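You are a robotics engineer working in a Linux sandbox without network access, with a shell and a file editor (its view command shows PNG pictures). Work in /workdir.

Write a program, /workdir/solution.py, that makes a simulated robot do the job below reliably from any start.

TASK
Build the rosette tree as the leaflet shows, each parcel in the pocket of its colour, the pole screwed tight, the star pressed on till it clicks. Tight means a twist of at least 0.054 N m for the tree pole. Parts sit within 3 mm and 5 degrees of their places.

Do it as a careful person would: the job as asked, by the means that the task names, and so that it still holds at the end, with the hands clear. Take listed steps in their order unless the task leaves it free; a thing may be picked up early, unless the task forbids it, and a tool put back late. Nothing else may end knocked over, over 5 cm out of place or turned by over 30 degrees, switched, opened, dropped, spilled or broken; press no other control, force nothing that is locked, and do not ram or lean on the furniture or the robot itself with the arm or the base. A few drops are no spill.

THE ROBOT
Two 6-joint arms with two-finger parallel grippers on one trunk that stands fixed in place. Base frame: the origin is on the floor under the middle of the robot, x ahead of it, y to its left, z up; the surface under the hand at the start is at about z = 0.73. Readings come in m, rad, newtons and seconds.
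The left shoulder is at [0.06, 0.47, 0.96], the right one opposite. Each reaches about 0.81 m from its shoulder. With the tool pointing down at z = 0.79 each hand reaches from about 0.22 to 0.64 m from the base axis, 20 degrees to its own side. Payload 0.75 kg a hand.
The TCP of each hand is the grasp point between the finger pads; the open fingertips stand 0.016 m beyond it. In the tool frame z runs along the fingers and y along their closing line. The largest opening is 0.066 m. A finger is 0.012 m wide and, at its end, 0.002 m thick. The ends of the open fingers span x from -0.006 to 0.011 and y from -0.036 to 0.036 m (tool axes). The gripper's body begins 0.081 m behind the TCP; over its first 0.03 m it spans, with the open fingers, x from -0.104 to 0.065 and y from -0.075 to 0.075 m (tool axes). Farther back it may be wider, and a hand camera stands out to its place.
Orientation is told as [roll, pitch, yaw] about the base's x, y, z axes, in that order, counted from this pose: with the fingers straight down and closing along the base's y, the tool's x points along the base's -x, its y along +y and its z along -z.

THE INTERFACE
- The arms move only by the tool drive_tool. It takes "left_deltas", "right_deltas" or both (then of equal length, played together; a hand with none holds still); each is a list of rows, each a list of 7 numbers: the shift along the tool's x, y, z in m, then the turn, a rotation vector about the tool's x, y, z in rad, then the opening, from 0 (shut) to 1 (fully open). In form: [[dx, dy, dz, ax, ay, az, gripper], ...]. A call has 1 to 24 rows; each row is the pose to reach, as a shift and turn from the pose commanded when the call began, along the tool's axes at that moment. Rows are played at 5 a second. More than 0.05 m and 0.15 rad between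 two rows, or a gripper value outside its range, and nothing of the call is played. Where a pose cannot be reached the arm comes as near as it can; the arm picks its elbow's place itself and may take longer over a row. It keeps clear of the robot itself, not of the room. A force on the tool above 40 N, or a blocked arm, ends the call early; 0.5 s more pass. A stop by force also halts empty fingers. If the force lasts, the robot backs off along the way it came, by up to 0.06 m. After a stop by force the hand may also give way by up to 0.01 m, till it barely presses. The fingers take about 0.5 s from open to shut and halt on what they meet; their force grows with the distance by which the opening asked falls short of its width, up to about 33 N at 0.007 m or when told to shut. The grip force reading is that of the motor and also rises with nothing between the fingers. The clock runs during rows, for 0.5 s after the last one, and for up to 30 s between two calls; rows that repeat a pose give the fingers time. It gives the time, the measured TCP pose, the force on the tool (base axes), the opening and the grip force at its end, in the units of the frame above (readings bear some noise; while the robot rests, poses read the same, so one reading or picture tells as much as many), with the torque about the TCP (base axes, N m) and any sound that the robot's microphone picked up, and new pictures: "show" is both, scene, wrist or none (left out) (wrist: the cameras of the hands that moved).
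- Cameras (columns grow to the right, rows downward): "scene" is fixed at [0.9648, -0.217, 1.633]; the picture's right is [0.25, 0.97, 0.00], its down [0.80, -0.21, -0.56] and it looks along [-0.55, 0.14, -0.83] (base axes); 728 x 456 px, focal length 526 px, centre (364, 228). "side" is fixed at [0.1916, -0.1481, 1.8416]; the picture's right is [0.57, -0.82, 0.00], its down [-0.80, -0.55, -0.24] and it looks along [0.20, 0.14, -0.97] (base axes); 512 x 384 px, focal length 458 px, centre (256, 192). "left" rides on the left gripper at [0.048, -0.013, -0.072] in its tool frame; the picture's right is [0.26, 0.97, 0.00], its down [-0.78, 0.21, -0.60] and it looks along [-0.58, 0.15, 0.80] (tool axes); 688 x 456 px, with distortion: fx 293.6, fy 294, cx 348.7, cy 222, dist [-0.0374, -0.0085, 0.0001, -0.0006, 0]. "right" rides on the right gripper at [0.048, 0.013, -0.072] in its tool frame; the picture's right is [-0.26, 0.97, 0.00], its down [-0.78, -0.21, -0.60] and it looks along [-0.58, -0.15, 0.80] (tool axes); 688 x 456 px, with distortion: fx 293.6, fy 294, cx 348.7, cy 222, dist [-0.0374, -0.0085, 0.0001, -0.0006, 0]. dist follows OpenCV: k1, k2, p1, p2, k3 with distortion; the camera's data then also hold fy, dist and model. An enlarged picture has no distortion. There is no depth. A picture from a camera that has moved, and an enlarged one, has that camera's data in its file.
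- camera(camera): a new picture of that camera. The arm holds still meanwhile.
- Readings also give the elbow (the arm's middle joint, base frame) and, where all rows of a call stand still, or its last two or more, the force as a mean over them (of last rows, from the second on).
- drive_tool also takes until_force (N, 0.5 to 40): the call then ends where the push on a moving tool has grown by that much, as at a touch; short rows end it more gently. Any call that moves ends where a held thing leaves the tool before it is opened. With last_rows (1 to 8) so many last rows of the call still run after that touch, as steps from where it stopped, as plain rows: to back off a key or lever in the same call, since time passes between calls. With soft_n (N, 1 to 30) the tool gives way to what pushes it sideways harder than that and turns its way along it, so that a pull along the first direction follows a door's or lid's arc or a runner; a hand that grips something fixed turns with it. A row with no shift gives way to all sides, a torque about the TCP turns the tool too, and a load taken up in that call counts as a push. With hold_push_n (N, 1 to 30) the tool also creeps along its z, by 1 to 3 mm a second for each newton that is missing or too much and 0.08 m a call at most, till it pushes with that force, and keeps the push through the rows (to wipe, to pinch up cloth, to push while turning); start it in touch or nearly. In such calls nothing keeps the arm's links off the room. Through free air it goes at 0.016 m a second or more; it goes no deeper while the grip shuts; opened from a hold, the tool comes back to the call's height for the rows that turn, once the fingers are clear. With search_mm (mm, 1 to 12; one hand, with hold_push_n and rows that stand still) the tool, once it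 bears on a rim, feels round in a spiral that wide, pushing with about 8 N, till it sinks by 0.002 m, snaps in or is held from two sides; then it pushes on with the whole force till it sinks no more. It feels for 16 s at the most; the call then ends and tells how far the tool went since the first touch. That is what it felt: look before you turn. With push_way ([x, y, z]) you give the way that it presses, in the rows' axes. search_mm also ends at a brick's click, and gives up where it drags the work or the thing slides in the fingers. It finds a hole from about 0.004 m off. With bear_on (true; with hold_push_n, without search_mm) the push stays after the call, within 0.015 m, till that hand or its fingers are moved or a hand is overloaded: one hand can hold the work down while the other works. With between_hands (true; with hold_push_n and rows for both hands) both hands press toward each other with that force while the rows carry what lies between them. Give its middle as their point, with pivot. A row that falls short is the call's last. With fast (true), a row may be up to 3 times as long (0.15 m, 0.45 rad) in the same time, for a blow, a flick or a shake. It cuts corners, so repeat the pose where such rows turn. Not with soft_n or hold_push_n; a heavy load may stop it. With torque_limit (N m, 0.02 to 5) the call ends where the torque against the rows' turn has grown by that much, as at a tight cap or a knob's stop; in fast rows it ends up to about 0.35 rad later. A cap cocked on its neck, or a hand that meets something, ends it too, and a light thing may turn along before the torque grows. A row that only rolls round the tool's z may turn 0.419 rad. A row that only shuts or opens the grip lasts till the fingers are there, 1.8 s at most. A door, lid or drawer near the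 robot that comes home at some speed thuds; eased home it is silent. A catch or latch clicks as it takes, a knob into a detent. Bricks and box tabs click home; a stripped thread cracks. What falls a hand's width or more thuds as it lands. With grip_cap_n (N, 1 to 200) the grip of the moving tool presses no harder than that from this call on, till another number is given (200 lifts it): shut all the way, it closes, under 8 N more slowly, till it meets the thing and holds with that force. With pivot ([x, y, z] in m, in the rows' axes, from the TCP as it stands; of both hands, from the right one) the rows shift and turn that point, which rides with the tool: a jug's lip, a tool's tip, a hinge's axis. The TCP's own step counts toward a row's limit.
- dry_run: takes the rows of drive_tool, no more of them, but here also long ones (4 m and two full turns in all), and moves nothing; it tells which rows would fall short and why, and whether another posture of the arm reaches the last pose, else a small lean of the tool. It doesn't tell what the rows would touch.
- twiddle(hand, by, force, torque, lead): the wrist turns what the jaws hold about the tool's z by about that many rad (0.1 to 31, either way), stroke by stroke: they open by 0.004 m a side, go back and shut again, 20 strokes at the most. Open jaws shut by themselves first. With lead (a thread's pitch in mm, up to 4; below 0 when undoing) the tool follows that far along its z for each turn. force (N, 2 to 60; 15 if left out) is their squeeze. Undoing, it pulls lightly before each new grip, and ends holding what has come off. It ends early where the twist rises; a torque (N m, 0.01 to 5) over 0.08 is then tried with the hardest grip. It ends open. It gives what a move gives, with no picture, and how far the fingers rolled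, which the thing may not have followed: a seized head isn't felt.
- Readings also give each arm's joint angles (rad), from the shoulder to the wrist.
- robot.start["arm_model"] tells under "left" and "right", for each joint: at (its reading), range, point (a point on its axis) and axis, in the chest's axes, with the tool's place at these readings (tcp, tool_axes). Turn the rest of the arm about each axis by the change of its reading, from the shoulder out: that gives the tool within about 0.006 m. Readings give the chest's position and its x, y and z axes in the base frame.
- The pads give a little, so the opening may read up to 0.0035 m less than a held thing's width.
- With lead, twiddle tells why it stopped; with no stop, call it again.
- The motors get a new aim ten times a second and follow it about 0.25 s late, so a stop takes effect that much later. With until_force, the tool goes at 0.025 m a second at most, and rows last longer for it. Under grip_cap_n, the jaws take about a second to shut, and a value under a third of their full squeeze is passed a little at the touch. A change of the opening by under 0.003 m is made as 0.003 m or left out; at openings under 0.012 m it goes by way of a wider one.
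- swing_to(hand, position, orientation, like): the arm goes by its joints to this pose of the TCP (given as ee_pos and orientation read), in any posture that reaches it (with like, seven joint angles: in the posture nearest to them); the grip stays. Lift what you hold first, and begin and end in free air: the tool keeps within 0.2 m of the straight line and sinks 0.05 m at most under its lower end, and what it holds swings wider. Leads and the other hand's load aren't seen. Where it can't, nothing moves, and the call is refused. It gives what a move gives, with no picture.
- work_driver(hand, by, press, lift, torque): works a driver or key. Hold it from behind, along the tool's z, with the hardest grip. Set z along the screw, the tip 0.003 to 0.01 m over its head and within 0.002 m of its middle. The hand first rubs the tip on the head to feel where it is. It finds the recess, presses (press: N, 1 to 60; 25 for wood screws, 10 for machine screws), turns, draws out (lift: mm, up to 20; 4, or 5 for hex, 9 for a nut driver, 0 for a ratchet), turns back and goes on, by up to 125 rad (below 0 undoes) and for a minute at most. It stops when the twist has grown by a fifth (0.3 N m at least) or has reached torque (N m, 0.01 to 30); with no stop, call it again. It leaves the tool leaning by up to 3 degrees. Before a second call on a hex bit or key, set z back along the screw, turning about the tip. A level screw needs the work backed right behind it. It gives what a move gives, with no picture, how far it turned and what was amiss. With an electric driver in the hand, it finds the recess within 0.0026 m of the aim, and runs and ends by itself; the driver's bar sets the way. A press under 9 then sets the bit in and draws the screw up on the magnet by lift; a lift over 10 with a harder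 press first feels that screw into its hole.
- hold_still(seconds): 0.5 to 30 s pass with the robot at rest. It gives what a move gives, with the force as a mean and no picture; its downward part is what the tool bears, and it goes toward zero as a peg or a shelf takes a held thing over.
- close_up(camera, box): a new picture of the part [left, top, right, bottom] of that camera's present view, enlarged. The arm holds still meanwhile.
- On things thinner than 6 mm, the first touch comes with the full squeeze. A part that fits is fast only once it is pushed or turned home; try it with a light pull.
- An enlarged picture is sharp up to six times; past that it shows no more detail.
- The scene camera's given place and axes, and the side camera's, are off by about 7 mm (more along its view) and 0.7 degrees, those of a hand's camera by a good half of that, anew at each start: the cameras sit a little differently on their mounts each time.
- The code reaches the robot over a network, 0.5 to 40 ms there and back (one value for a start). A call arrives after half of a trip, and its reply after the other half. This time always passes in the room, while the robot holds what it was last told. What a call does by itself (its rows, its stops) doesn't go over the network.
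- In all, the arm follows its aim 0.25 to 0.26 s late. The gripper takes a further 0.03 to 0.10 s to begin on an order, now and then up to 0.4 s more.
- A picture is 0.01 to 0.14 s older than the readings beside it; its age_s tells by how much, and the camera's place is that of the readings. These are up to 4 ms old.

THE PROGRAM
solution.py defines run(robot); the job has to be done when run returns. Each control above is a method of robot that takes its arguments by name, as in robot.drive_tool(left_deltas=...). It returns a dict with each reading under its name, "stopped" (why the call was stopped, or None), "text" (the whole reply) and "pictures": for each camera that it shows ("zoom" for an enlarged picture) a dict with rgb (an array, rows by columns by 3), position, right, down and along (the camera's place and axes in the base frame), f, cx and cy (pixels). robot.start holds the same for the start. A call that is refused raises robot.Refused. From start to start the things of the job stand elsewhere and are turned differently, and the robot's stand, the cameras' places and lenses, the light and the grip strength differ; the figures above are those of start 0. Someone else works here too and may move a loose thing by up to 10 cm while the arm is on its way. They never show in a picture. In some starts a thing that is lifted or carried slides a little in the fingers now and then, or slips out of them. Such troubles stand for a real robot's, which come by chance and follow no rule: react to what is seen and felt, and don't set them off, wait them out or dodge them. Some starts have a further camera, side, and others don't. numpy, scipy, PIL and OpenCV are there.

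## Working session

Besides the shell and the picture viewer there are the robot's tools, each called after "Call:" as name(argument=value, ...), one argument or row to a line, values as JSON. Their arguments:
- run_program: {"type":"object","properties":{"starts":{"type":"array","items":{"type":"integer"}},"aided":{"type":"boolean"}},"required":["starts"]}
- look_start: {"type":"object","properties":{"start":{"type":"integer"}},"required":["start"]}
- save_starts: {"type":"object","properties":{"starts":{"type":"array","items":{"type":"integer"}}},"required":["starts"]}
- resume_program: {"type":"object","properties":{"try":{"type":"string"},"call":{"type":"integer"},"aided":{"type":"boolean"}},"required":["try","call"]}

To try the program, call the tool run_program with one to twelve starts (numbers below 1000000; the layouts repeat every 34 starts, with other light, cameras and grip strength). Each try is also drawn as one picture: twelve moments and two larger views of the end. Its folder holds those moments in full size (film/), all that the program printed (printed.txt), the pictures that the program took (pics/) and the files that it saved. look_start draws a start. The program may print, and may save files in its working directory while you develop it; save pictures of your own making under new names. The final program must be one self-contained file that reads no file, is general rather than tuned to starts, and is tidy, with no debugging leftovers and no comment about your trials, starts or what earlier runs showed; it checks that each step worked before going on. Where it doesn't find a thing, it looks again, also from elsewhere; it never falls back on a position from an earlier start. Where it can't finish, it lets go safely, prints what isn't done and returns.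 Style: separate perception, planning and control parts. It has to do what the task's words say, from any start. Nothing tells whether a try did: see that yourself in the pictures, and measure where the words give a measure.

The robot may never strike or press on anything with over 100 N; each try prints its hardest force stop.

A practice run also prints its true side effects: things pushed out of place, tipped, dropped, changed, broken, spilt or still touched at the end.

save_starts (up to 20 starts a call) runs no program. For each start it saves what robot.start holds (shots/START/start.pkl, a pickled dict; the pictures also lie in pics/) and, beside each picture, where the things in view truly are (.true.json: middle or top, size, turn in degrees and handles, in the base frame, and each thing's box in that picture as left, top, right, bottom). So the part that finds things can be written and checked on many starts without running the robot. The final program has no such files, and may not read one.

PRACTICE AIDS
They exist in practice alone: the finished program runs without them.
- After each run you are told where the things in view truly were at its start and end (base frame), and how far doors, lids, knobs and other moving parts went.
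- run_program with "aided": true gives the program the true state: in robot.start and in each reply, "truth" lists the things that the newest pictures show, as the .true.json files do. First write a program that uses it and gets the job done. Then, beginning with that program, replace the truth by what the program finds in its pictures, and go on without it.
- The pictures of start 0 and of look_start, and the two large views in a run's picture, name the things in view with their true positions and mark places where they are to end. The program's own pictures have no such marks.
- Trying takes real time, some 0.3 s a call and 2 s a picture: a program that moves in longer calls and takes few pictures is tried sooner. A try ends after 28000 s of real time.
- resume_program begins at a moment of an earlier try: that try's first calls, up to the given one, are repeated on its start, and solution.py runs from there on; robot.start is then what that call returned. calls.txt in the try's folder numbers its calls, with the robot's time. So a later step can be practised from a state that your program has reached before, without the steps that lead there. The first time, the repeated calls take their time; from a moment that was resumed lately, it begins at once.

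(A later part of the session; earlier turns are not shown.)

Call:
run_program(
  starts=[5],
)

```text
start 5: the program ran to its end; ended at 72 s after 74 calls; force stops 0; side effects: none; picture: runs/003_start5/film.png
truly, at the start (base frame, m): red toy parcel middle [0.36, -0.136, 0.751], turned 157.0 degrees; blue toy parcel middle [0.276, 0.049, 0.751], turned -32.0 degrees; red toy parcel middle [0.569, -0.052, 0.751], turned -116.0 degrees; blue toy parcel middle [0.545, -0.234, 0.751], turned 135.0 degrees; tree trunk middle [0.567, 0.004, 0.764], turned -104.0 degrees; giant green rosette middle [0.532, 0.202, 0.751], turned -90.0 degrees; red spacer bead middle [0.443, 0.367, 0.735], turned 123.0 degrees; huge cream rosette middle [0.571, -0.416, 0.749], turned -99.0 degrees; red spacer bead middle [0.367, 0.095, 0.744], turned 81.0 degrees; large green rosette middle [0.442, -0.217, 0.75], turned -90.0 degrees; red spacer bead middle [0.251, 0.173, 0.744], turned -5.0 degrees; medium cream rosette middle [0.442, 0.09, 0.75], turned -90.0 degrees; red spacer bead middle [0.256, -0.035, 0.744], turned -129.0 degrees; small green rosette middle [0.395, -0.4, 0.75], turned 68.0 degrees; red spacer bead middle [0.302, -0.008, 0.744], turned -50.0 degrees; little cream rosette middle [0.328, 0.219, 0.749], turned 49.0 degrees
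truly, at the end (base frame, m): red toy parcel middle [0.36, -0.136, 0.751], turned 157.0 degrees; blue toy parcel middle [0.276, 0.049, 0.751], turned -32.0 degrees; red toy parcel middle [0.569, -0.052, 0.751], turned -116.0 degrees; blue toy parcel middle [0.545, -0.234, 0.751], turned 135.0 degrees; tree trunk middle [0.567, 0.004, 0.764], turned -104.0 degrees; giant green rosette middle [0.532, 0.202, 0.751], turned -90.0 degrees; red spacer bead middle [0.443, 0.367, 0.735], turned 123.0 degrees; huge cream rosette middle [0.571, -0.416, 0.749], turned -99.0 degrees; red spacer bead middle [0.367, 0.095, 0.744], turned 81.0 degrees; large green rosette middle [0.442, -0.217, 0.75], turned -90.0 degrees; red spacer bead middle [0.251, 0.173, 0.744], turned -5.0 degrees; medium cream rosette middle [0.442, 0.09, 0.75], turned -90.0 degrees; red spacer bead middle [0.256, -0.035, 0.744], turned -129.0 degrees; small green rosette middle [0.395, -0.4, 0.75], turned 68.0 degrees; red spacer bead middle [0.302, -0.008, 0.744], turned -50.0 degrees; little cream rosette middle [0.328, 0.219, 0.749], turned 49.0 degrees
 deg [-0.92  1.18  0.23] F [4.9 5.9 2.7] T [-0.04 -0.07 -0.03] w 0.066 q [ 0.78   0.106  0.     1.845 -0.033  0.466  0.049] 
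fine right t 60.6 cmd [ 0.42  -0.12   1.002] err mm [ -0.7   0.6 -11.2] deg [-0.92  1.18  0.23] F [1.7 3.8 0.2] T [ 0.16 -0.21  0.  ] w 0.066 q [ 0.78   0.106  0.     1.845 -0.033  0.466  0.049] 
fine right t 61.4 cmd [ 0.42  -0.12   1.003] err mm [ -0.8   0.3 -12.4] deg [-1.01  1.33  0.27] F [-1.1  0.4 -2.4] T [ 0.22 -0.24  0.01] w 0.066 q [ 0.778  0.106  0.     1.845 -0.03   0.469  0.045] 
fine right t 62.1 cmd [ 0.42  -0.12   1.004] err mm [ -1.2  -0.2 -13.9] deg [-1.17  1.5   0.27] F [-1.5 -1.  -3.5] T [ 0.22 -0.16  0.01] w 0.066 q [ 0.778  0.106  0.     1.845 -0.03   0.475  0.045] 
fine right t 62.9 cmd [ 0.42  -0.12   1.005] err mm [ -1.3  -0.4 -15.3] deg [-1.24  1.58  0.27] F [-1.2  0.1 -3.6] T [ 0.2  -0.23  0.  ] w 0.066 q [ 0.778  0.106  0.     1.845 -0.03   0.476  0.045] 
fine right t 63.6 cmd [ 0.42  -0.12   1.006] err mm [ -1.5  -0.8 -16.5] deg [-1.36  1.71  0.32] F [-4.7 -3.3 -6.3] T [ 0.2  -0.21  0.02] w 0.066 q [ 0.778  0.106  0.     1.843 -0.03   0.48   0.045] 
fine right t 64.3 cmd [ 0.42  -0.12   1.005] err mm [ -1.5  -0.9 -15.4] deg [-1.36  1.71  0.32] F [-1.4 -1.3 -3.7] T [-0.07 -0.01 -0.02] w 0.066 q [ 0.778  0.106  0.     1.843 -0.03   0.482  0.045] 
fine right t 65.0 cmd [ 0.42  -0.12   1.004] err mm [ -1.4  -0.9 -14.2] deg [-1.36  1.71  0.32] F [-0.6  0.7 -1.8] T [-0.2   0.12  0.02] w 0.066 q [ 0.777  0.106  0.     1.843 -0.03   0.482  0.045] 
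fine right t 65.8 cmd [ 0.42  -0.12   1.003] err mm [ -1.1  -0.5 -12.3] deg [-1.24  1.58  0.21] F [0.2 1.1 0.8] T [-0.25  0.2   0.  ] w 0.066 q [ 0.777  0.106  0.     1.843 -0.03   0.478  0.045] 
fine right t 66.5 cmd [ 0.42  -0.12   1.002] err mm [ -0.9  -0.3 -11.1] deg [-1.17  1.5   0.27] F [1.8 0.8 0.8] T [-0.22  0.26  0.  ] w 0.066 q [ 0.777  0.106  0.     1.843 -0.03   0.476  0.045] 
fine right t 67.2 cmd [ 0.42  -0.12   1.001] err mm [-0.7 -0.2 -9.9] deg [-1.04  1.3   0.23] F [3.5 4.  1.9] T [-0.21  0.24  0.03] w 0.066 q [ 0.777  0.106  0.     1.843 -0.03   0.473  0.045] 
fine right t 68.0 cmd [ 0.42 -0.12  1.  ] err mm [-0.2  0.3 -8.5] deg [-0.85  1.09  0.23] F [4.  4.3 3.1] T [-0.2   0.22 -0.02] w 0.066 q [ 0.777  0.106  0.     1.843 -0.03   0.468  0.045] 
47.521291732788086
still right t 71.5 cmd [ 0.42 -0.12  1.  ] err mm [-0.4 -0.1 -9.2] deg [-0.89  1.21  0.21] F [2.4 2.8 2.9] T [-0.16  0.2  -0.02] w 0.066 q [ 0.777  0.106  0.     1.845 -0.03   0.468  0.045]
```

```bash
cd /workdir; cat runs/003_start5/printed.txt | cut -c1-220; ls runs/003_start5/pics | wc -l
```

```text
/workdir/runs/003_start5
t: 0.0
left_ee_pos: [0.2782, 0.0832, 1.0841]
left_orientation: [0.009, 0.005, 0.0]
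left_force: [-0.9, 1.0, -0.5]
left_ft_torque: [0.0, 0.02, -0.04]
left_grip_width: 0.066
left_grasp_force: 0.1
left_joint angles: [1.058, 0.325, 0.0, 1.051, 0.0, 1.778, 1.056]
left_elbow: [0.1349, 0.338, 1.2249]
right_ee_pos: [0.4008, -0.2203, 1.0185]
right_orientation: [-0.007, 0.011, 0.002]
right_force: [0.9, -0.3, 0.3]
right_ft_torque: [-0.04, 0.04, 0.01]
right_grip_width: 0.066
right_grasp_force: 0.0
right_joint angles: [0.632, 0.229, 0.0, 1.412, 0.002, 1.515, 0.63]
right_elbow: [0.162, -0.396, 1.2391]
chest position: [-0.0001, 0.0002, 0.9601]
chest axes: [[1.0, 0.0, 0.0], [0.0, 1.0, 0.0], [0.0, 0.0, 1.0]]
swing left t 1.9 cmd [0.25 0.45 1.1 ] err mm [ 1.3 -1.6 -2.8] deg [ 0.11  1.09 -0.25] F [ 6.2 -2.4  7.9] T [-0.02  0.36  0.07] w 0.066 q [ 0.159 -0.726  0.     2.077 -0.044  1.515  0.148] 
t: 1.9
left_ee_pos: [0.2513, 0.4484, 1.0972]
left_orientation: [0.002, -0.281, -0.005]
left_force: [6.2, -2.4, 7.9]
left_ft_torque: [-0.02, 0.36, 0.07]
left_grip_width: 0.066
left_grasp_force: 0.1
left_joint angles: [0.159, -0.726, 0.0, 2.077, -0.044, 1.515, 0.148]
left_elbow: [-0.093, 0.494, 1.2241]
right_ee_pos: [0.4007, -0.2203, 1.0184]
right_orientation: [-0.007, 0.011, 0.002]
right_force: [1.1, 0.5, 0.1]
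right_ft_torque: [0.01, -0.05, 0.03]
right_grip_width: 0.066
right_grasp_force: 0.1
right_joint angles: [0.632, 0.229, 0.0, 1.412, 0.002, 1.515, 0.63]
right_elbow: [0.162, -0.396, 1.2391]
chest position: [-0.0001, 0.0002, 0.9601]
chest axes: [[1.0, 0.0, 0.0], [0.0, 1.0, 0.0], [0.0, 0.0, 1.0]]
swing right t 3.3 cmd [ 0.3 -0.3  1. ] err mm [ 0.6  1.7 -7.2] deg [-1.    1.26 -0.4 ] F [10.   8.3  3. ] T [-0.12  0.29 -0.06] w 0.066 q [ 0.62  -0.162  0.     1.979 -0.002  1.353  0.026] 
1.4377758502960205
still right t 5.9 cmd [ 0.3 -0.3  1. ] err mm [ 0.1  0.7 -7.6] deg [-1.06  1.36 -0.28] F [8.8 8.5 1.6] T [-0.12  0.24 -0.06] w 0.066 q [ 0.62  -0.164  0.     1.984 -0.002  1.353  0.024] 
go right t 7.8 cmd [ 0.33 -0.15  0.95] err mm [-1.5 -4.6 -5.8] deg [-0.59  0.56  0.  ] F [ -8.2 -12.7  -2.7] T [-0.02  0.    0.02] w 0.066 q [0.866 0.25  0.    1.634 0.    1.274 0.265] 
go right t 9.2 cmd [ 0.33 -0.15  0.88] err mm [ 0.3 -1.3 -0.9] deg [-0.1   0.14  0.  ] F [2.5 1.9 5. ] T [-0.17  0.16  0.02] w 0.066 q [0.867 0.339 0.    1.735 0.    1.073 0.265] 
go right t 10.5 cmd [ 0.36 -0.15  0.88] err mm [ -3.7  -1.6 -16.6] deg [-1.62  1.66  0.52] F [ 9.3 11.8 -2.8] T [-0.15  0.24 -0.02] w 0.066 q [ 0.852  0.284  0.     1.908 -0.105  0.702  0.312] 
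go right t 12.3 cmd [ 0.36 -0.15  0.88] err mm [-2.1 -4.3 -5.2] deg [-0.77  0.46  0.05] F [ -6.9 -11.6   0.6] T [ 0.28 -0.09  0.03] w 0.066 q [ 0.923  0.304  0.     1.84  -0.319  0.855  1.114] 
go right t 15.1 cmd [ 0.36 -0.15  0.88] err mm [ -5.2  -3.7 -14.4] deg [-1.51  1.18  0.1 ] F [-5.  -3.8 -4.7] T [ 0.17 -0.25 -0.01] w 0.066 q [ 0.764  0.279  0.     1.909  0.185  0.723 -0.564] 
go right t 16.6 cmd [ 0.36 -0.15  0.88] err mm [-2.3 -3.6 -5.4] deg [-0.53  0.7  -0.22] F [ -9.4 -12.4  -0.6] T [ 0.26 -0.15 -0.01] w 0.066 q [ 0.831  0.457  0.     1.562 -0.033  1.232 -0.354] 
go right t 18.6 cmd [ 0.3 -0.3  0.9] err mm [-2.7  0.6 -8.3] deg [-0.99  1.55 -0.29] F [ 9.4  9.1 -1.7] T [-0.1   0.25 -0.09] w 0.066 q [ 0.656  0.026  0.     2.142 -0.054  1.094 -0.511] 
go right t 21.3 cmd [ 0.3 -0.3  0.9] err mm [-1.9 -0.5 -8.3] deg [-1.03  1.37  0.4 ] F [ 9.5  7.5 -1.8] T [-0.19  0.18  0.09] w 0.066 q [0.583 0.024 0.    2.143 0.059 1.089 0.545] 
go right t 23.9 cmd [ 0.45 -0.35  0.9 ] err mm [-5.7 -0.7 -4.7] deg [-0.49  0.93  0.05] F [-13.5  -2.7  -0.3] T [-0.13  0.24  0.03] w 0.066 q [ 0.271  0.236  0.     1.834  0.072  1.018 -0.766] 
go right t 25.9 cmd [ 0.45 -0.35  0.9 ] err mm [-3.5 -1.8 -4.6] deg [-0.02  0.92 -0.34] F [-12.8  -5.   -0.5] T [ 0.14 -0.26 -0.09] w 0.066 q [ 0.295  0.281  0.     1.763  0.003  1.114 -1.3  ] 
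go right t 29.0 cmd [ 0.3  -0.05  0.9 ] err mm [-1.2 -3.4 -5.4] deg [-0.85  0.64 -0.12] F [ -7.5 -14.6  -1.6] T [ 0.31 -0.04  0.02] w 0.066 q [ 1.079  0.469  0.     1.464 -0.073  1.154  0.806] 
go right t 30.6 cmd [0.3  0.05 0.9 ] err mm [-0.7 -4.3 -9.1] deg [-1.15  0.74 -0.37] F [ -7.2 -19.7  -1.1] T [ 0.03  0.1  -0.09] w 0.066 q [ 1.203  0.684  0.     1.129 -0.209  1.131  0.777] 
go right t 33.0 cmd [ 0.4  -0.15  0.85] err mm [ -4.5  -2.1 -17.3] deg [-1.44  1.63  0.08] F [ 8.5 10.2 -5.5] T [-0.26  0.15 -0.04] w 0.066 q [ 0.775  0.335  0.     2.07  -0.223  0.183  0.283] 
go right t 34.5 cmd [ 0.4  -0.15  0.85] err mm [-3.7 -4.5 -6.2] deg [-0.57  0.72  0.06] F [-4.7 -9.6  2.1] T [0.24 0.09 0.1 ] w 0.066 q [ 0.888  0.335  0.     2.028 -0.871  0.417  1.328] 
go right t 36.7 cmd [ 0.4  -0.15  0.85] err mm [ -5.6  -3.2 -11. ] deg [-0.92  1.22  0.1 ] F [-6.9 -3.  -1.4] T [ 0.01 -0.22 -0.17] w 0.066 q [ 0.651  0.333  0.     2.049  0.827  0.34  -1.178] 
go right t 39.0 cmd [ 0.3 -0.3  1. ] err mm [ -1.3  -0.9 -11.3] deg [-1.04  1.72  0.28] F [ 1.7  2.  -5.7] T [ 0.14 -0.07  0.  ] w 0.066 q [ 0.614 -0.164  0.     1.997  0.002  1.346  0.009] 
t: 39.0
left_ee_pos: [0.2502, 0.4496, 1.0964]
left_orientation: [0.002, -0.286, -0.002]
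left_force: [3.2, -0.3, 0.9]
left_ft_torque: [-0.02, 0.05, 0.0]
left_grip_width: 0.066
left_grasp_force: 0.1
left_joint angles: [0.154, -0.737, 0.0, 2.086, -0.044, 1.51, 0.148]
left_elbow: [-0.0959, 0.4939, 1.2219]
right_ee_pos: [0.2987, -0.3009, 0.9887]
right_orientation: [0.002, 0.035, 0.605]
right_force: [1.7, 2.0, -5.7]
right_ft_torque: [0.14, -0.07, 0.0]
right_grip_width: 0.066
right_grasp_force: 0.1
right_joint angles: [0.614, -0.164, 0.0, 1.997, 0.002, 1.346, 0.009]
right_elbow: [0.0679, -0.4651, 1.2661]
right joints allow a turn about the tool's z of: [2.967, -2.967]
chest position: [-0.0001, 0.0002, 0.9601]
chest axes: [[1.0, 0.0, 0.0], [0.0, 1.0, 0.0], [0.0, 0.0, 1.0]]
29.821521520614624
go right t 41.6 cmd [ 0.42 -0.12  1.  ] err mm [-1.7 -4.8 -7.5] deg [-0.9   1.28 -0.15] F [-7.7 -9.3 -0.8] T [-0.22  0.21 -0.03] w 0.066 q [ 0.771  0.091  0.     1.859 -0.03   0.469  0.047] 
fine right t 42.4 cmd [ 0.421 -0.12   1.   ] err mm [-1.9 -4.1 -7.8] deg [-0.96  1.22 -0.06] F [-7.6 -8.9 -0.8] T [-0.27  0.2  -0.01] w 0.066 q [ 0.771  0.094  0.     1.855 -0.03   0.469  0.045] 
fine right t 43.1 cmd [ 0.422 -0.12   1.   ] err mm [-2.7 -3.2 -8.1] deg [-0.92  1.18  0.06] F [-8.7 -8.1 -1. ] T [-0.22  0.1   0.05] w 0.066 q [ 0.771  0.098  0.     1.854 -0.026  0.468  0.038] 
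fine right t 43.8 cmd [ 0.423 -0.12   1.   ] err mm [-3.  -2.4 -8.6] deg [-0.85  1.16  0.27] F [-9.9 -8.2 -0.5] T [-0.19  0.11 -0.01] w 0.066 q [ 0.771  0.101  0.     1.85  -0.023  0.468  0.035] 
fine right t 44.5 cmd [ 0.424 -0.12   1.   ] err mm [-3.8 -2.2 -8.5] deg [-0.85  1.16  0.27] F [-8.5 -7.3 -0.9] T [-0.14  0.11  0.  ] w 0.066 q [ 0.771  0.101  0.     1.848 -0.023  0.468  0.035] 
fine right t 45.3 cmd [ 0.425 -0.12   1.   ] err mm [-3.8 -2.1 -8.8] deg [-0.92  1.1   0.31] F [-9.8 -8.  -1.8] T [-0.18  0.05  0.  ] w 0.066 q [ 0.77   0.105  0.     1.847 -0.019  0.468  0.028] 
fine right t 46.0 cmd [ 0.426 -0.12   1.   ] err mm [-4.6 -2.  -8.6] deg [-0.92  1.1   0.31] F [-8.8 -7.8 -0.7] T [-0.12  0.04  0.03] w 0.066 q [ 0.77   0.105  0.     1.845 -0.019  0.468  0.028] 
fine right t 46.7 cmd [ 0.425 -0.12   1.   ] err mm [-3.4 -1.9 -8.4] deg [-0.88  1.06  0.31] F [-8.6 -6.7  0. ] T [-0.15  0.07  0.  ] w 0.066 q [ 0.77   0.105  0.     1.845 -0.017  0.468  0.028] 
fine right t 47.5 cmd [ 0.424 -0.12   1.   ] err mm [-2.2 -1.9 -8.2] deg [-0.88  1.06  0.19] F [-5.5 -4.7  0.2] T [-0.12  0.17 -0.03] w 0.066 q [ 0.77   0.105  0.     1.845 -0.019  0.468  0.028] 
fine right t 48.2 cmd [ 0.423 -0.12   1.   ] err mm [-1.1 -1.9 -8.1] deg [-0.88  1.06  0.31] F [-4.2 -4.   1.3] T [-0.05  0.15 -0.03] w 0.066 q [ 0.77   0.105  0.     1.843 -0.019  0.468  0.03 ] 
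fine right t 48.9 cmd [ 0.422 -0.12   1.   ] err mm [ 0.  -2.  -8.1] deg [-0.88  1.06  0.19] F [-0.9 -1.9  2.6] T [-0.09  0.17 -0.01] w 0.066 q [ 0.77   0.105  0.     1.843 -0.021  0.468  0.031] 
fine right t 49.7 cmd [ 0.421 -0.12   1.   ] err mm [ 0.9 -1.9 -8.1] deg [-0.88  1.06  0.08] F [ 2.4 -1.   2.8] T [-0.15  0.24  0.01] w 0.066 q [ 0.77   0.105  0.     1.843 -0.024  0.468  0.037] 
fine right t 50.4 cmd [ 0.42 -0.12  1.  ] err mm [ 1.4 -1.2 -8.2] deg [-0.81  1.12  0.1 ] F [2.8 0.8 2.8] T [-0.2   0.26 -0.04] w 0.066 q [ 0.773  0.105  0.     1.843 -0.03   0.468  0.044] 
fine right t 51.1 cmd [ 0.42  -0.119  1.   ] err mm [ 0.8 -1.4 -8.3] deg [-0.81  1.12  0.1 ] F [2.1 0.1 2. ] T [ 0.    0.08 -0.05] w 0.066 q [ 0.775  0.106  0.     1.845 -0.033  0.468  0.049] 
fine right t 51.9 cmd [ 0.42  -0.118  1.   ] err mm [ 0.5 -2.1 -8.4] deg [-0.88  1.06  0.13] F [-2.6 -4.  -0.6] T [ 0.09 -0.01  0.  ] w 0.066 q [ 0.777  0.106  0.     1.845 -0.035  0.468  0.051] 
fine right t 52.6 cmd [ 0.42  -0.117  1.   ] err mm [-0.1 -2.6 -8.3] deg [-0.88  1.06  0.13] F [-2.6 -4.3  0.1] T [0.08 0.02 0.  ] w 0.066 q [ 0.778  0.106  0.     1.843 -0.037  0.468  0.052] 
fine right t 53.3 cmd [ 0.42  -0.116  1.   ] err mm [-0.5 -3.1 -8.2] deg [-0.88  1.06  0.19] F [-4.9 -6.8 -1.8] T [ 0.14 -0.04 -0.04] w 0.066 q [ 0.78   0.106  0.     1.843 -0.04   0.468  0.058] 
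fine right t 54.1 cmd [ 0.42  -0.115  1.   ] err mm [-0.4 -3.9 -8.1] deg [-0.88  1.06  0.19] F [-6.8 -7.9 -0.8] T [ 0.02  0.06 -0.03] w 0.066 q [ 0.782  0.106  0.     1.843 -0.042  0.468  0.058] 
fine right t 54.8 cmd [ 0.42  -0.114  1.   ] err mm [-1.5 -3.7 -8.3] deg [-0.83  0.95  0.15] F [-8.  -8.9 -2.1] T [0.07 0.   0.01] w 0.066 q [ 0.785  0.106  0.     1.843 -0.047  0.468  0.066] 
fine right t 55.5 cmd [ 0.42  -0.115  1.   ] err mm [-1.4 -2.5 -8.2] deg [-0.8   0.98  0.13] F [-5.5 -5.  -0.9] T [-0.03 -0.03 -0.01] w 0.066 q [ 0.785  0.106  0.     1.841 -0.045  0.468  0.066] 
fine right t 56.3 cmd [ 0.42  -0.116  1.   ] err mm [-1.4 -1.4 -8.1] deg [-0.8   0.98  0.19] F [-2.4 -2.6  0.6] T [-0.05  0.02  0.  ] w 0.066 q [ 0.785  0.106  0.     1.841 -0.045  0.468  0.065] 
fine right t 57.0 cmd [ 0.42  -0.117  1.   ] err mm [-1.5 -0.3 -8.1] deg [-0.8   0.98  0.19] F [-0.3  0.9  2.2] T [-0.1   0.05  0.  ] w 0.066 q [ 0.785  0.106  0.     1.841 -0.044  0.468  0.063] 
fine right t 57.7 cmd [ 0.42  -0.118  1.   ] err mm [-1.3  0.4 -8.3] deg [-0.8   0.98  0.31] F [1.7 2.9 2.6] T [-0.14  0.05  0.  ] w 0.066 q [ 0.784  0.106  0.     1.841 -0.038  0.468  0.056] 
fine right t 58.5 cmd [ 0.42  -0.119  1.   ] err mm [-1.   1.  -8.4] deg [-0.88  1.06  0.31] F [1.3 3.8 2.7] T [-0.21  0.08  0.  ] w 0.066 q [ 0.782  0.106  0.     1.841 -0.037  0.468  0.054] 
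fine right t 59.2 cmd [ 0.42 -0.12  1.  ] err mm [-0.6  0.9 -8.9] deg [-0.85  1.09  0.23] F [4.7 5.7 3.7] T [-0.25  0.2  -0.01] w 0.066 q [ 0.78   0.106  0.     1.843 -0.033  0.466  0.049] 
fine right t 59.9 cmd [ 0.42  -0.12   1.001] err mm [ -0.7   0.8 -10.1] deg [-0.92  1.18  0.23] F [4.9 5.9 2.7] T [-0.04 -0.07 -0.03] w 0.066 q [ 0.78   0.106  0.     1.845 -0.033  0.466  0.049] 
fine right t 60.6 cmd [ 0.42  -0.12   1.002] err mm [ -0.7   0.6 -11.2] deg [-0.92  1.18  0.23] F [1.7 3.8 0.2] T [ 0.16 -0.21  0.  ] w 0.066 q [ 0.78   0.106  0.     1.845 -0.033  0.466  0.049] 
fine right t 61.4 cmd [ 0.42  -0.12   1.003] err mm [ -0.8   0.3 -12.4] deg [-1.01  1.33  0.27] F [-1.1  0.4 -2.4] T [ 0.22 -0.24  0.01] w 0.066 q [ 0.778  0.106  0.     1.845 -0.03   0.469  0.045] 
fine right t 62.1 cmd [ 0.42  -0.12   1.004] err mm [ -1.2  -0.2 -13.9] deg [-1.17  1.5   0.27] F [-1.5 -1.  -3.5] T [ 0.22 -0.16  0.01] w 0.066 q [ 0.778  0.106  0.     1.845 -0.03   0.475  0.045] 
fine right t 62.9 cmd [ 0.42  -0.12   1.005] err mm [ -1.3  -0.4 -15.3] deg [-1.24  1.58  0.27] F [-1.2  0.1 -3.6] T [ 0.2  -0.23  0.  ] w 0.066 q [ 0.778  0.106  0.     1.845 -0.03   0.476  0.045] 
fine right t 63.6 cmd [ 0.42  -0.12   1.006] err mm [ -1.5  -0.8 -16.5] deg [-1.36  1.71  0.32] F [-4.7 -3.3 -6.3] T [ 0.2  -0.21  0.02] w 0.066 q [ 0.778  0.106  0.     1.843 -0.03   0.48   0.045] 
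fine right t 64.3 cmd [ 0.42  -0.12   1.005] err mm [ -1.5  -0.9 -15.4] deg [-1.36  1.71  0.32] F [-1.4 -1.3 -3.7] T [-0.07 -0.01 -0.02] w 0.066 q [ 0.778  0.106  0.     1.843 -0.03   0.482  0.045] 
fine right t 65.0 cmd [ 0.42  -0.12   1.004] err mm [ -1.4  -0.9 -14.2] deg [-1.36  1.71  0.32] F [-0.6  0.7 -1.8] T [-0.2   0.12  0.02] w 0.066 q [ 0.777  0.106  0.     1.843 -0.03   0.482  0.045] 
fine right t 65.8 cmd [ 0.42  -0.12   1.003] err mm [ -1.1  -0.5 -12.3] deg [-1.24  1.58  0.21] F [0.2 1.1 0.8] T [-0.25  0.2   0.  ] w 0.066 q [ 0.777  0.106  0.     1.843 -0.03   0.478  0.045] 
fine right t 66.5 cmd [ 0.42  -0.12   1.002] err mm [ -0.9  -0.3 -11.1] deg [-1.17  1.5   0.27] F [1.8 0.8 0.8] T [-0.22  0.26  0.  ] w 0.066 q [ 0.777  0.106  0.     1.843 -0.03   0.476  0.045] 
fine right t 67.2 cmd [ 0.42  -0.12   1.001] err mm [-0.7 -0.2 -9.9] deg [-1.04  1.3   0.23] F [3.5 4.  1.9] T [-0.21  0.24  0.03] w 0.066 q [ 0.777  0.106  0.     1.843 -0.03   0.473  0.045] 
fine right t 68.0 cmd [ 0.42 -0.12  1.  ] err mm [-0.2  0.3 -8.5] deg [-0.85  1.09  0.23] F [4.  4.3 3.1] T [-0.2   0.22 -0.02] w 0.066 q [ 0.777  0.106  0.     1.843 -0.03   0.468  0.045] 
47.521291732788086
still right t 71.5 cmd [ 0.42 -0.12  1.  ] err mm [-0.4 -0.1 -9.2] deg [-0.89  1.21  0.21] F [2.4 2.8 2.9] T [-0.16  0.2  -0.02] w 0.066 q [ 0.777  0.106  0.     1.845 -0.03   0.468  0.045] 
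42
```

```bash
cd /workdir; cat > dev/kin0.py <<'E'
import numpy as np, pickle
from scipy.spatial.transform import Rotation as Rot
np.set_printoptions(precision=4, suppress=True, linewidth=200)
def rv(v): return Rot.from_rotvec(v).as_matrix()
def log(R): return Rot.from_matrix(R).as_rotvec()
IDX=[0,1,3,4,5,6]
class Kin:
    def __init__(s, m, chest=(0,0,0.96)):
        s.at=np.array(m['at'])[IDX]; s.pt=np.array(m['point'])[IDX]+chest; s.ax=np.array(m['axis'])[IDX]
        s.ax/=np.linalg.norm(s.ax,axis=1)[:,None]
        s.tcp=np.array(m['tcp'])+chest; s.R=Rot.from_matrix(np.array(m['tool_axes']).T).as_matrix()
    def fk(s,q,jac=False):
        R=np.eye(3); t=np.zeros(3); A=[];P=[]
        for i in range(6):
            A.append(R@s.ax[i]); P.append(R@s.pt[i]+t)
            Ri=rv(s.ax[i]*(q[i]-s.at[i])); t=R@(s.pt[i]-Ri@s.pt[i])+t; R=R@Ri
        p=R@s.tcp+t
        if jac: 
            A=np.array(A);P=np.array(P)
            return p,R@s.R,np.vstack([np.cross(A,p-P).T,A.T])
        return p,R@s.R
    def ik(s,p,R,q):
        q=np.array(q,float)
        for _ in range(20):
            pp,RR,J=s.fk(q,True)
            e=np.r_[p-pp,log(R@RR.T)]
            q+=np.linalg.solve(J.T@J+1e-8*np.eye(6),J.T@e)
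            if np.abs(e).max()<1e-7: break
        return q
E
cat > tmp/a1.py <<'E'
import sys; sys.path.insert(0,'dev')
from kin0 import *
L=pickle.load(open('runs/003_start5/log.pkl','rb'))
st=pickle.load(open('shots/5/start.pkl','rb'))
K=Kin(st['arm_model']['right'])
print(st['arm_model']['right'])
prev=None
for r in L:
    if r['tag']=='pic' or r['arm']!='right': continue
    qr=r['q'][IDX]
    p,R,J=K.fk(qr,True)
    q=K.ik(r['p'],r['R'],qr); qc=K.ik(r['cp'],r['cR'],q)
    tau=J.T@np.r_[r['F'],r['T']]
    print(r['tag'][:4],'fk',((p-r['p'])*1e3).round(1),'q-qr',((q-qr)*1e3).round(1),'dq',((q-(q if prev is None else prev))*1e3).round(0),'e',((qc-q)*1e3).round(1),'tau',tau.round(2))
    prev=q
E
python3 tmp/a1.py | head -45
cat > tmp/a2.py <<'E'
import json,cv2,numpy as np,glob
T=json.load(open('shots/5/pics/000_scene.true.json'))['things']
fs=sorted(glob.glob('runs/003_start5/pics/*right.png'))
out=[]
for f in fs[1:13]:
    im=cv2.imread(f); c=json.load(open(f[:-3]+'json'))
    R=np.array([c['right'],c['down'],c['along']]); 
    for t in T:
        X=np.array(t['centre']); X[2]=t['foot_top_z'][1]
        x=R@(X-c['position'])
        if x[2]>0.02 and np.hypot(*x[:2])/x[2]<1.6:
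            uv,_=cv2.projectPoints(x[None],np.zeros(3),np.zeros(3),np.array([[c['f'],0,c['cx']],[0,c['fy'],c['cy']],[0,0,1]]),np.array(c['dist']))
            cv2.circle(im,tuple(uv.ravel().astype(int).tolist()),3,(0,255,255),-1)
    out.append(cv2.resize(im,None,fx=0.75,fy=0.75,interpolation=cv2.INTER_AREA))
cv2.imwrite('tmp/a.png',np.vstack([np.hstack(out[k:k+3]) for k in (0,3,6,9)]))
E
python3 tmp/a2.py
```

```text
{'at': [0.63198, 0.22829, 0.0, 1.4111, 0.00122, 1.51547, 0.62989], 'range': [[-3.05433, 3.05433], [-1.81514, 1.22173], [0.0, 0.0], [0.03491, 3.10669], [-3.05433, 3.05433], [-1.8326, 2.19911], [-3.05433, 3.05433]], 'point': [[0.06, -0.47, -0.048], [0.06, -0.47, 0.0], [0.06, -0.47, 0.0], [0.1616, -0.3956, 0.2787], [0.3226, -0.2778, 0.265], [0.4031, -0.2188, 0.2581], [0.4019, -0.2195, 0.1534]], 'axis': [[0.0, 0.0, 1.0], [-0.5907, 0.8069, 0.0], [0.0, 0.0, 0.0], [-0.5907, 0.8069, 0.0], [0.805, 0.5893, -0.0687], [-0.5906, 0.8069, 0.0013], [-0.0115, -0.0068, -0.9999]], 'slides': [False, False, False, False, False, False, False], 'tcp': [0.4009, -0.2202, 0.0584], 'tool_axes': [[-0.9999, -0.0011, 0.0107], [-0.0011, 1.0, -0.0068], [-0.0107, -0.0068, -0.9999]]}
swin fk [ 0.4 -0.2  0.1] q-qr [ 0.8 -0.4  0.6  0.7  0.2  1.1] dq [0. 0. 0. 0. 0. 0.] e [ -4.3 -28.7   4.3   1.2  -3.7 -11.6] tau [ 0.22 -0.16 -4.09  0.27 -2.27  0.06]
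stil fk [-0.3  0.  -0.4] q-qr [-1.   0.  -1.3  0.6  0.7 -0.6] dq [-2. -2.  3. -0.  1. -4.] e [ -2.6 -27.1   1.3   1.3  -4.2  -7.9] tau [ 0.48  0.18 -3.5   0.41 -2.14  0.06]
go fk [-0.1  0.  -0.5] q-qr [-0.8 -1.2  0.1  0.9 -0.3 -1. ] dq [ 246.  413. -349.    2.  -80.  241.] e [  4.8  -0.6 -19.4  -0.8   5.8   5. ] tau [-0.8   1.38  5.16 -0.4   3.   -0.02]
go fk [ 0.1 -0.2 -0.4] q-qr [ 0.1 -1.3  0.4  1.1 -0.9  0.6] dq [   2.   89.  101.    0. -202.    2.] e [ 2.9 -0.8 -2.2 -0.9  0.1  3.4] tau [-0.26 -2.11 -2.13 -0.12 -0.37 -0.02]
go fk [ 0.1 -0.2  0.2] q-qr [ 0.8  0.6 -0.2 -0.9 -0.5  2.2] dq [ -14.  -53.  172. -107. -371.   49.] e [ -1.6 -37.8   0.4  -8.2  -2.1  12.8] tau [ 0.52  0.04 -4.42  0.09 -2.51  0.02]
go fk [ 0.1 -0.4 -0.5] q-qr [ 0.8 -0.2 -1.4  0.2  1.2 -1.4] dq [  71.   19.  -69. -213.  155.  798.] e [  1.5  -3.4 -13.4   2.2   1.6   0.9] tau [-1.25  0.61  4.3   0.17  2.36  0.05]
go fk [ 0.  -0.2  0.1] q-qr [ 1.1  0.4 -0.2 -2.4 -0.7  4.6] dq [ -159.   -24.    70.   501.  -134. -1672.] e [ -4.6 -23.6 -14.2   7.    5.7  -6.1] tau [ 0.45  2.32  3.36 -0.12  1.13 -0.04]
go fk [-0.2  0.4 -0.2] q-qr [ 0.1 -0.8  0.7 -2.3  0.1  1.2] dq [  66.  177. -346. -218.  510.  207.] e [  3.   -4.4 -13.5  -3.    2.9   0.3] tau [-0.72  1.29  4.95 -0.16  2.77  0.01]
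go fk [-0.3 -0.2 -0.2] q-qr [ 0.6  0.1 -0.9 -1.  -0.3 -1. ] dq [-175. -430.  578.  -20. -138. -159.] e [ -4.7 -30.8   3.   -4.3  -4.5  -7.3] tau [ 0.47 -0.14 -4.13  0.32 -2.36  0.07]
go fk [0.3 0.1 0.1] q-qr [-0.2 -0.3  0.9  0.6  0.2  0. ] dq [ -74.   -2.    3.  115.   -4. 1057.] e [ -3.6 -29.3   1.2   2.5  -1.9   1.9] tau [ 0.27 -0.04 -3.76  0.14 -2.17 -0.07]
go fk [ 0.2  0.3 -0.3] q-qr [-0.9 -1.9  1.9  1.  -1.3 -2. ] dq [ -313.   210.  -308.    13.   -73. -1313.] e [ -4.1  -0.7 -15.6   5.   -1.2  -5.8] tau [ 0.61  1.28  5.05  0.02  3.01 -0.02]
go fk [ 0.1 -0.1 -0.2] q-qr [-0.2 -1.   0.9  0.8 -0.7 -1.8] dq [  25.   46.  -72.  -69.   97. -534.] e [  3.8  -4.5 -10.5  -4.8  -0.5  -0. ] tau [-0.51  0.8   4.45 -0.1   2.44  0.09]
go fk [-0.2  0.5  0.7] q-qr [-0.6  1.8 -0.5 -0.3  2.   0.7] dq [ 784.  191. -300.  -77.   43. 2109.] e [ 2.3 -6.5 -7.4 -3.2 -4.4  1.7] tau [-0.34  1.54  5.18  0.14  2.99  0.01]
go fk [-0.3  0.  -0.1] q-qr [-0.7  0.2 -0.5  0.6 -0.  -0.7] dq [ 124.  213. -335. -135.  -25.  -30.] e [  2.9  -9.3 -10.3  -4.8  -4.2  -1.6] tau [-1.09  2.08  5.91  0.29  4.17  0.11]
go fk [ 0.3 -0.3 -0.5] q-qr [ 1.  -1.5  1.2 -2.7 -1.6  0.8] dq [-426. -351.  943.  -17. -950. -493.] e [ -3.3 -36.6  -0.6  -4.5  -0.7   1.9] tau [ 0.69  1.14 -3.19 -0.03 -1.39 -0.02]
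go fk [-0.1 -0.3 -0.3] q-qr [ 0.2 -0.2 -1.   1.9  0.5 -0.2] dq [ 112.    1.  -44. -643.  236. 1044.] e [  1.7  -2.9 -16.3  -0.9   5.6   0.5] tau [-1.65  0.12  3.2   0.33  1.49  0.06]
go fk [ 0.3 -0.3 -0.1] q-qr [ 0.8 -0.2  0.2  0.6 -0.  -0.7] dq [ -236.    -2.    22.  1697.   -78. -2506.] e [ -1.8 -15.9 -12.5  -3.8   1.1   3.9] tau [ 1.01  1.34  3.06 -0.19  1.04  0.04]
go fk [-0.1 -0.5 -0.4] q-qr [ 0.9 -0.3 -1.1  0.3 -0.2 -0.6] dq [ -37. -497.  -53. -825. 1006. 1187.] e [  1.5 -26.8 -12.   -2.4   3.7   7.1] tau [ 0.19  1.6   0.77  0.2  -0.69 -0.  ]
go fk [ 0.4 -0.5  0. ] q-qr [ 1.4  0.5 -0.9 -0.4  1.   0.5] dq [ 158.  256. -138.  -33. -876.   39.] e [  7.   -2.8 -10.2 -15.  -13.6  13.8] tau [-0.71  0.31  3.76 -0.1   2.21  0.01]
fine fk [ 0.4 -0.4  0.5] q-qr [ 1.3  1.1 -0.5 -0.2  1.1 -0.1] dq [-0.  4. -4.  0.  0. -3.] e [  5.2  -4.3  -9.4 -12.1 -13.1  12.2] tau [-0.58  0.35  3.69 -0.13  2.19 -0.03]
fine fk [ 0.3 -0.7 -0.7] q-qr [ 1.9 -0.5 -1.1 -2.4  0.3  4.3] dq [ 1.  2. -2.  2. -2. -3.] e [  2.6  -4.5 -10.6 -10.9 -10.7  10.7] tau [ 0.15  0.35  3.74 -0.07  2.14 -0.1 ]
fine fk [ 0.3 -0.5 -0.1] q-qr [ 0.5 -0.   0.5  3.1 -2.  -3.6] dq [ -1.   4.  -2.   9.  -2. -11.] e [  2.1  -5.8 -11.1 -16.5  -7.8  17.5] tau [ 0.47  0.06  3.76  0.05  2.19 -0.03]
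fine fk [ 0.4 -0.3  0.7] q-qr [ 0.5  0.7  1.2  3.1 -1.4 -3.6] dq [ 0.  1. -1.  0.  1. -0.] e [  0.2  -4.3 -12.7 -13.5  -7.8  13.5] tau [ 0.32  0.27  3.46  0.05  1.96 -0.02]
fine fk [-0.2 -0.3 -0.6] q-qr [ 0.2 -0.5 -0.4 -0.5 -1.6  0.6] dq [-1.  3. -3.  0. -0. -3.] e [ -0.4  -4.9 -13.  -11.   -6.9  12.4] tau [ 0.52  0.68  4.2   0.02  2.28 -0.06]
fine fk [-0. -0. -0.] q-qr [ 0.  -0.1  0.3 -0.2 -0.7  0.1] dq [-0.  0. -1.  0.  1. -0.] e [ -2.1  -3.1 -14.6  -8.4  -7.1   8.8] tau [ 0.27  0.09  3.46 -0.01  1.96 -0.06]
fine fk [-0.3  0.  -0.2] q-qr [-0.1  0.  -0.1 -2.  -1.5 -0.2] dq [-0.  0. -0.  0. -1. -0.] e [ -0.   -5.4 -11.3 -11.6  -7.1  13.1] tau [ 0.57 -0.19  2.98  0.06  1.77 -0.04]
fine fk [-0.4 -0.1 -0.4] q-qr [ 0.2  0.2 -1.1 -3.4 -0.6  4.6] dq [ 0.  0. -1. -3.  1.  5.] e [  1.5  -7.8  -7.4 -11.1  -8.5  12.3] tau [ 0.19 -0.12  2.01  0.09  1.26  0.04]
fine fk [-0.1  0.2  0.3] q-qr [-0.7  0.3  0.5  0.9 -0.3 -3.4] dq [-1.  0. -0.  4.  0. -6.] e [  4.3 -10.1  -4.1 -18.3  -9.5  22.4] tau [-0.01 -0.7   1.11  0.08  0.84  0.07]
fine fk [-0.1  0.2  0.3] q-qr [-0.4  0.3  0.4 -0.5 -0.3  0.4] dq [ 0.  0. -0. -3.  0.  5.] e [  5.9 -12.3  -1.2 -17.9 -10.2  21.6] tau [-0.38 -1.18 -0.37 -0.02  0.14  0.04]
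fine fk [ 0.2 -0.1  0.3] q-qr [ 0.7  0.3  0.4 -2.1 -0.2  0.8] dq [ 1.  0. -0. -5.  0.  6.] e [  6.7 -14.5   1.7 -16.3 -10.8  19.4] tau [-1.19 -1.1  -1.14 -0.17 -0.24  0.03]
fine fk [ 0.  -0.1  0.4] q-qr [-0.7  0.8  0.1  4.6 -0.4 -4.8] dq [ 2.  0. -0.  1. -0.  1.] e [  7.1 -17.2   4.8 -20.  -11.2  22.1] tau [-0.73 -1.   -1.49 -0.08 -0.42  0.05]
fine fk [-0.2 -0.7 -0.8] q-qr [-0.   0.3 -2.2  3.6 -0.5 -4.3] dq [ 3.  1. -0. -4. -0.  6.] e [  6.3 -15.6   2.3 -18.9 -10.3  20.6] tau [-0.75 -0.9  -1.17 -0.06 -0.43  0.07]
fine fk [-0.5 -0.4 -0.7] q-qr [-0.5  0.5 -2.   1.9 -0.8 -3.3] dq [ 2.  0.  0. -4. -0.  3.] e [  6.7 -13.5  -0.7 -18.1  -9.3  21.6] tau [-0.53  0.09  1.39 -0.03  0.71  0.04]
fine fk [ 0.2 -0.3  0. ] q-qr [ 0.6  0.1  0.1  0.8 -0.4 -0. ] dq [ 2. -0.  0. -3.  0.  4.] e [  6.6 -11.   -3.6 -17.9  -8.9  21.3] tau [-0.64 -0.25  1.18 -0.04  0.68  0.05]
fine fk [ 0.1 -0.3 -0. ] q-qr [-0.   0.2 -0.3  3.3 -0.1 -5.3] dq [ 1.  0. -0. -1.  0.  1.] e [  7.1  -8.9  -6.  -20.3  -8.5  24.5] tau [-0.77  0.51  2.76 -0.03  1.36  0.08]
fine fk [-0.5  0.1 -0.1] q-qr [-1.8  0.7 -1.4  5.   0.5 -4.9] dq [ 0.  1. -1. -0.  1.  0.] e [  8.8  -7.3  -7.8 -22.9  -8.2  28.1] tau [-0.48  0.1   3.06  0.01  1.69  0.06]
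fine fk [-0.2 -0.3  0.1] q-qr [ 0.1  0.6  0.4  0.1 -3.  -0.3] dq [  5.  -0.   2. -10.  -3.  13.] e [  5.8  -5.  -12.5 -15.7  -4.   19.4] tau [-0.36  0.63  3.92  0.01  2.02  0.03]
fine fk [-0.  -0.   0.8] q-qr [ 0.1  1.1  1.4 -1.1 -2.5 -0.3] dq [ 0.  1. -1.  1.  1.  0.] e [  3.9  -7.7  -8.6 -13.7  -5.3  15.4] tau [ 0.14  0.21  2.3   0.01  1.23 -0.02]
fine fk [-0.  -0.1  0.7] q-qr [-0.   1.2  0.9  0.6 -2.1 -1.7] dq [-0.  0. -0.  2.  0. -2.] e [  2.1  -9.9  -5.3 -12.6  -6.4  14. ] tau [-0.09 -0.37  0.72 -0.03  0.5  -0.01]
fine fk [-0.  -0.2  0.7] q-qr [ 0.3  1.2  0.9 -0.9 -2.1  1.1] dq [ 0. -0.  0. -1.  0.  1.] e [ -0.2 -12.1  -2.4  -9.2  -7.2   9.2] tau [ 0.43 -0.99 -0.91  0.03 -0.26 -0.03]
fine fk [-0.2  0.2  0.9] q-qr [-0.3  1.2  1.6 -1.5 -3.   0.5] dq [-2.  0.  1.  5. -1. -8.] e [ -0.4 -14.2  -0.3 -11.7  -7.1  12.8] tau [ 0.44 -1.07 -1.78  0.01 -0.7  -0.05]
fine fk [ 0.1 -0.1  1. ] q-qr [ 0.3  1.7  0.4 -0.2 -0.3 -0.6] dq [-1.  0. -1.  2.  3. -3.] e [ -1.  -16.9   3.8 -11.1 -10.6  11.9] tau [ 0.91 -1.04 -1.84  0.06 -0.7  -0.07]
fine fk [-0.   0.4  0.9] q-qr [-0.4  0.8  1.4 -1.1 -0.4  1.2] dq [-3. -1.  3.  3. -2. -3.] e [ -0.3 -18.2   3.6 -11.3  -9.2  11.1] tau [ 0.39 -1.31 -3.12  0.02 -1.27 -0.02]
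fine fk [-0.3  0.1  0.3] q-qr [-0.4  1.2 -1.4 -0.8  1.9  0.9] dq [-0.  0. -1.  0.  2. -0.] e [ -0.2 -19.7   2.3 -11.3  -8.3  11. ] tau [ 0.37 -1.14 -3.12 -0.01 -1.52 -0.03]
```

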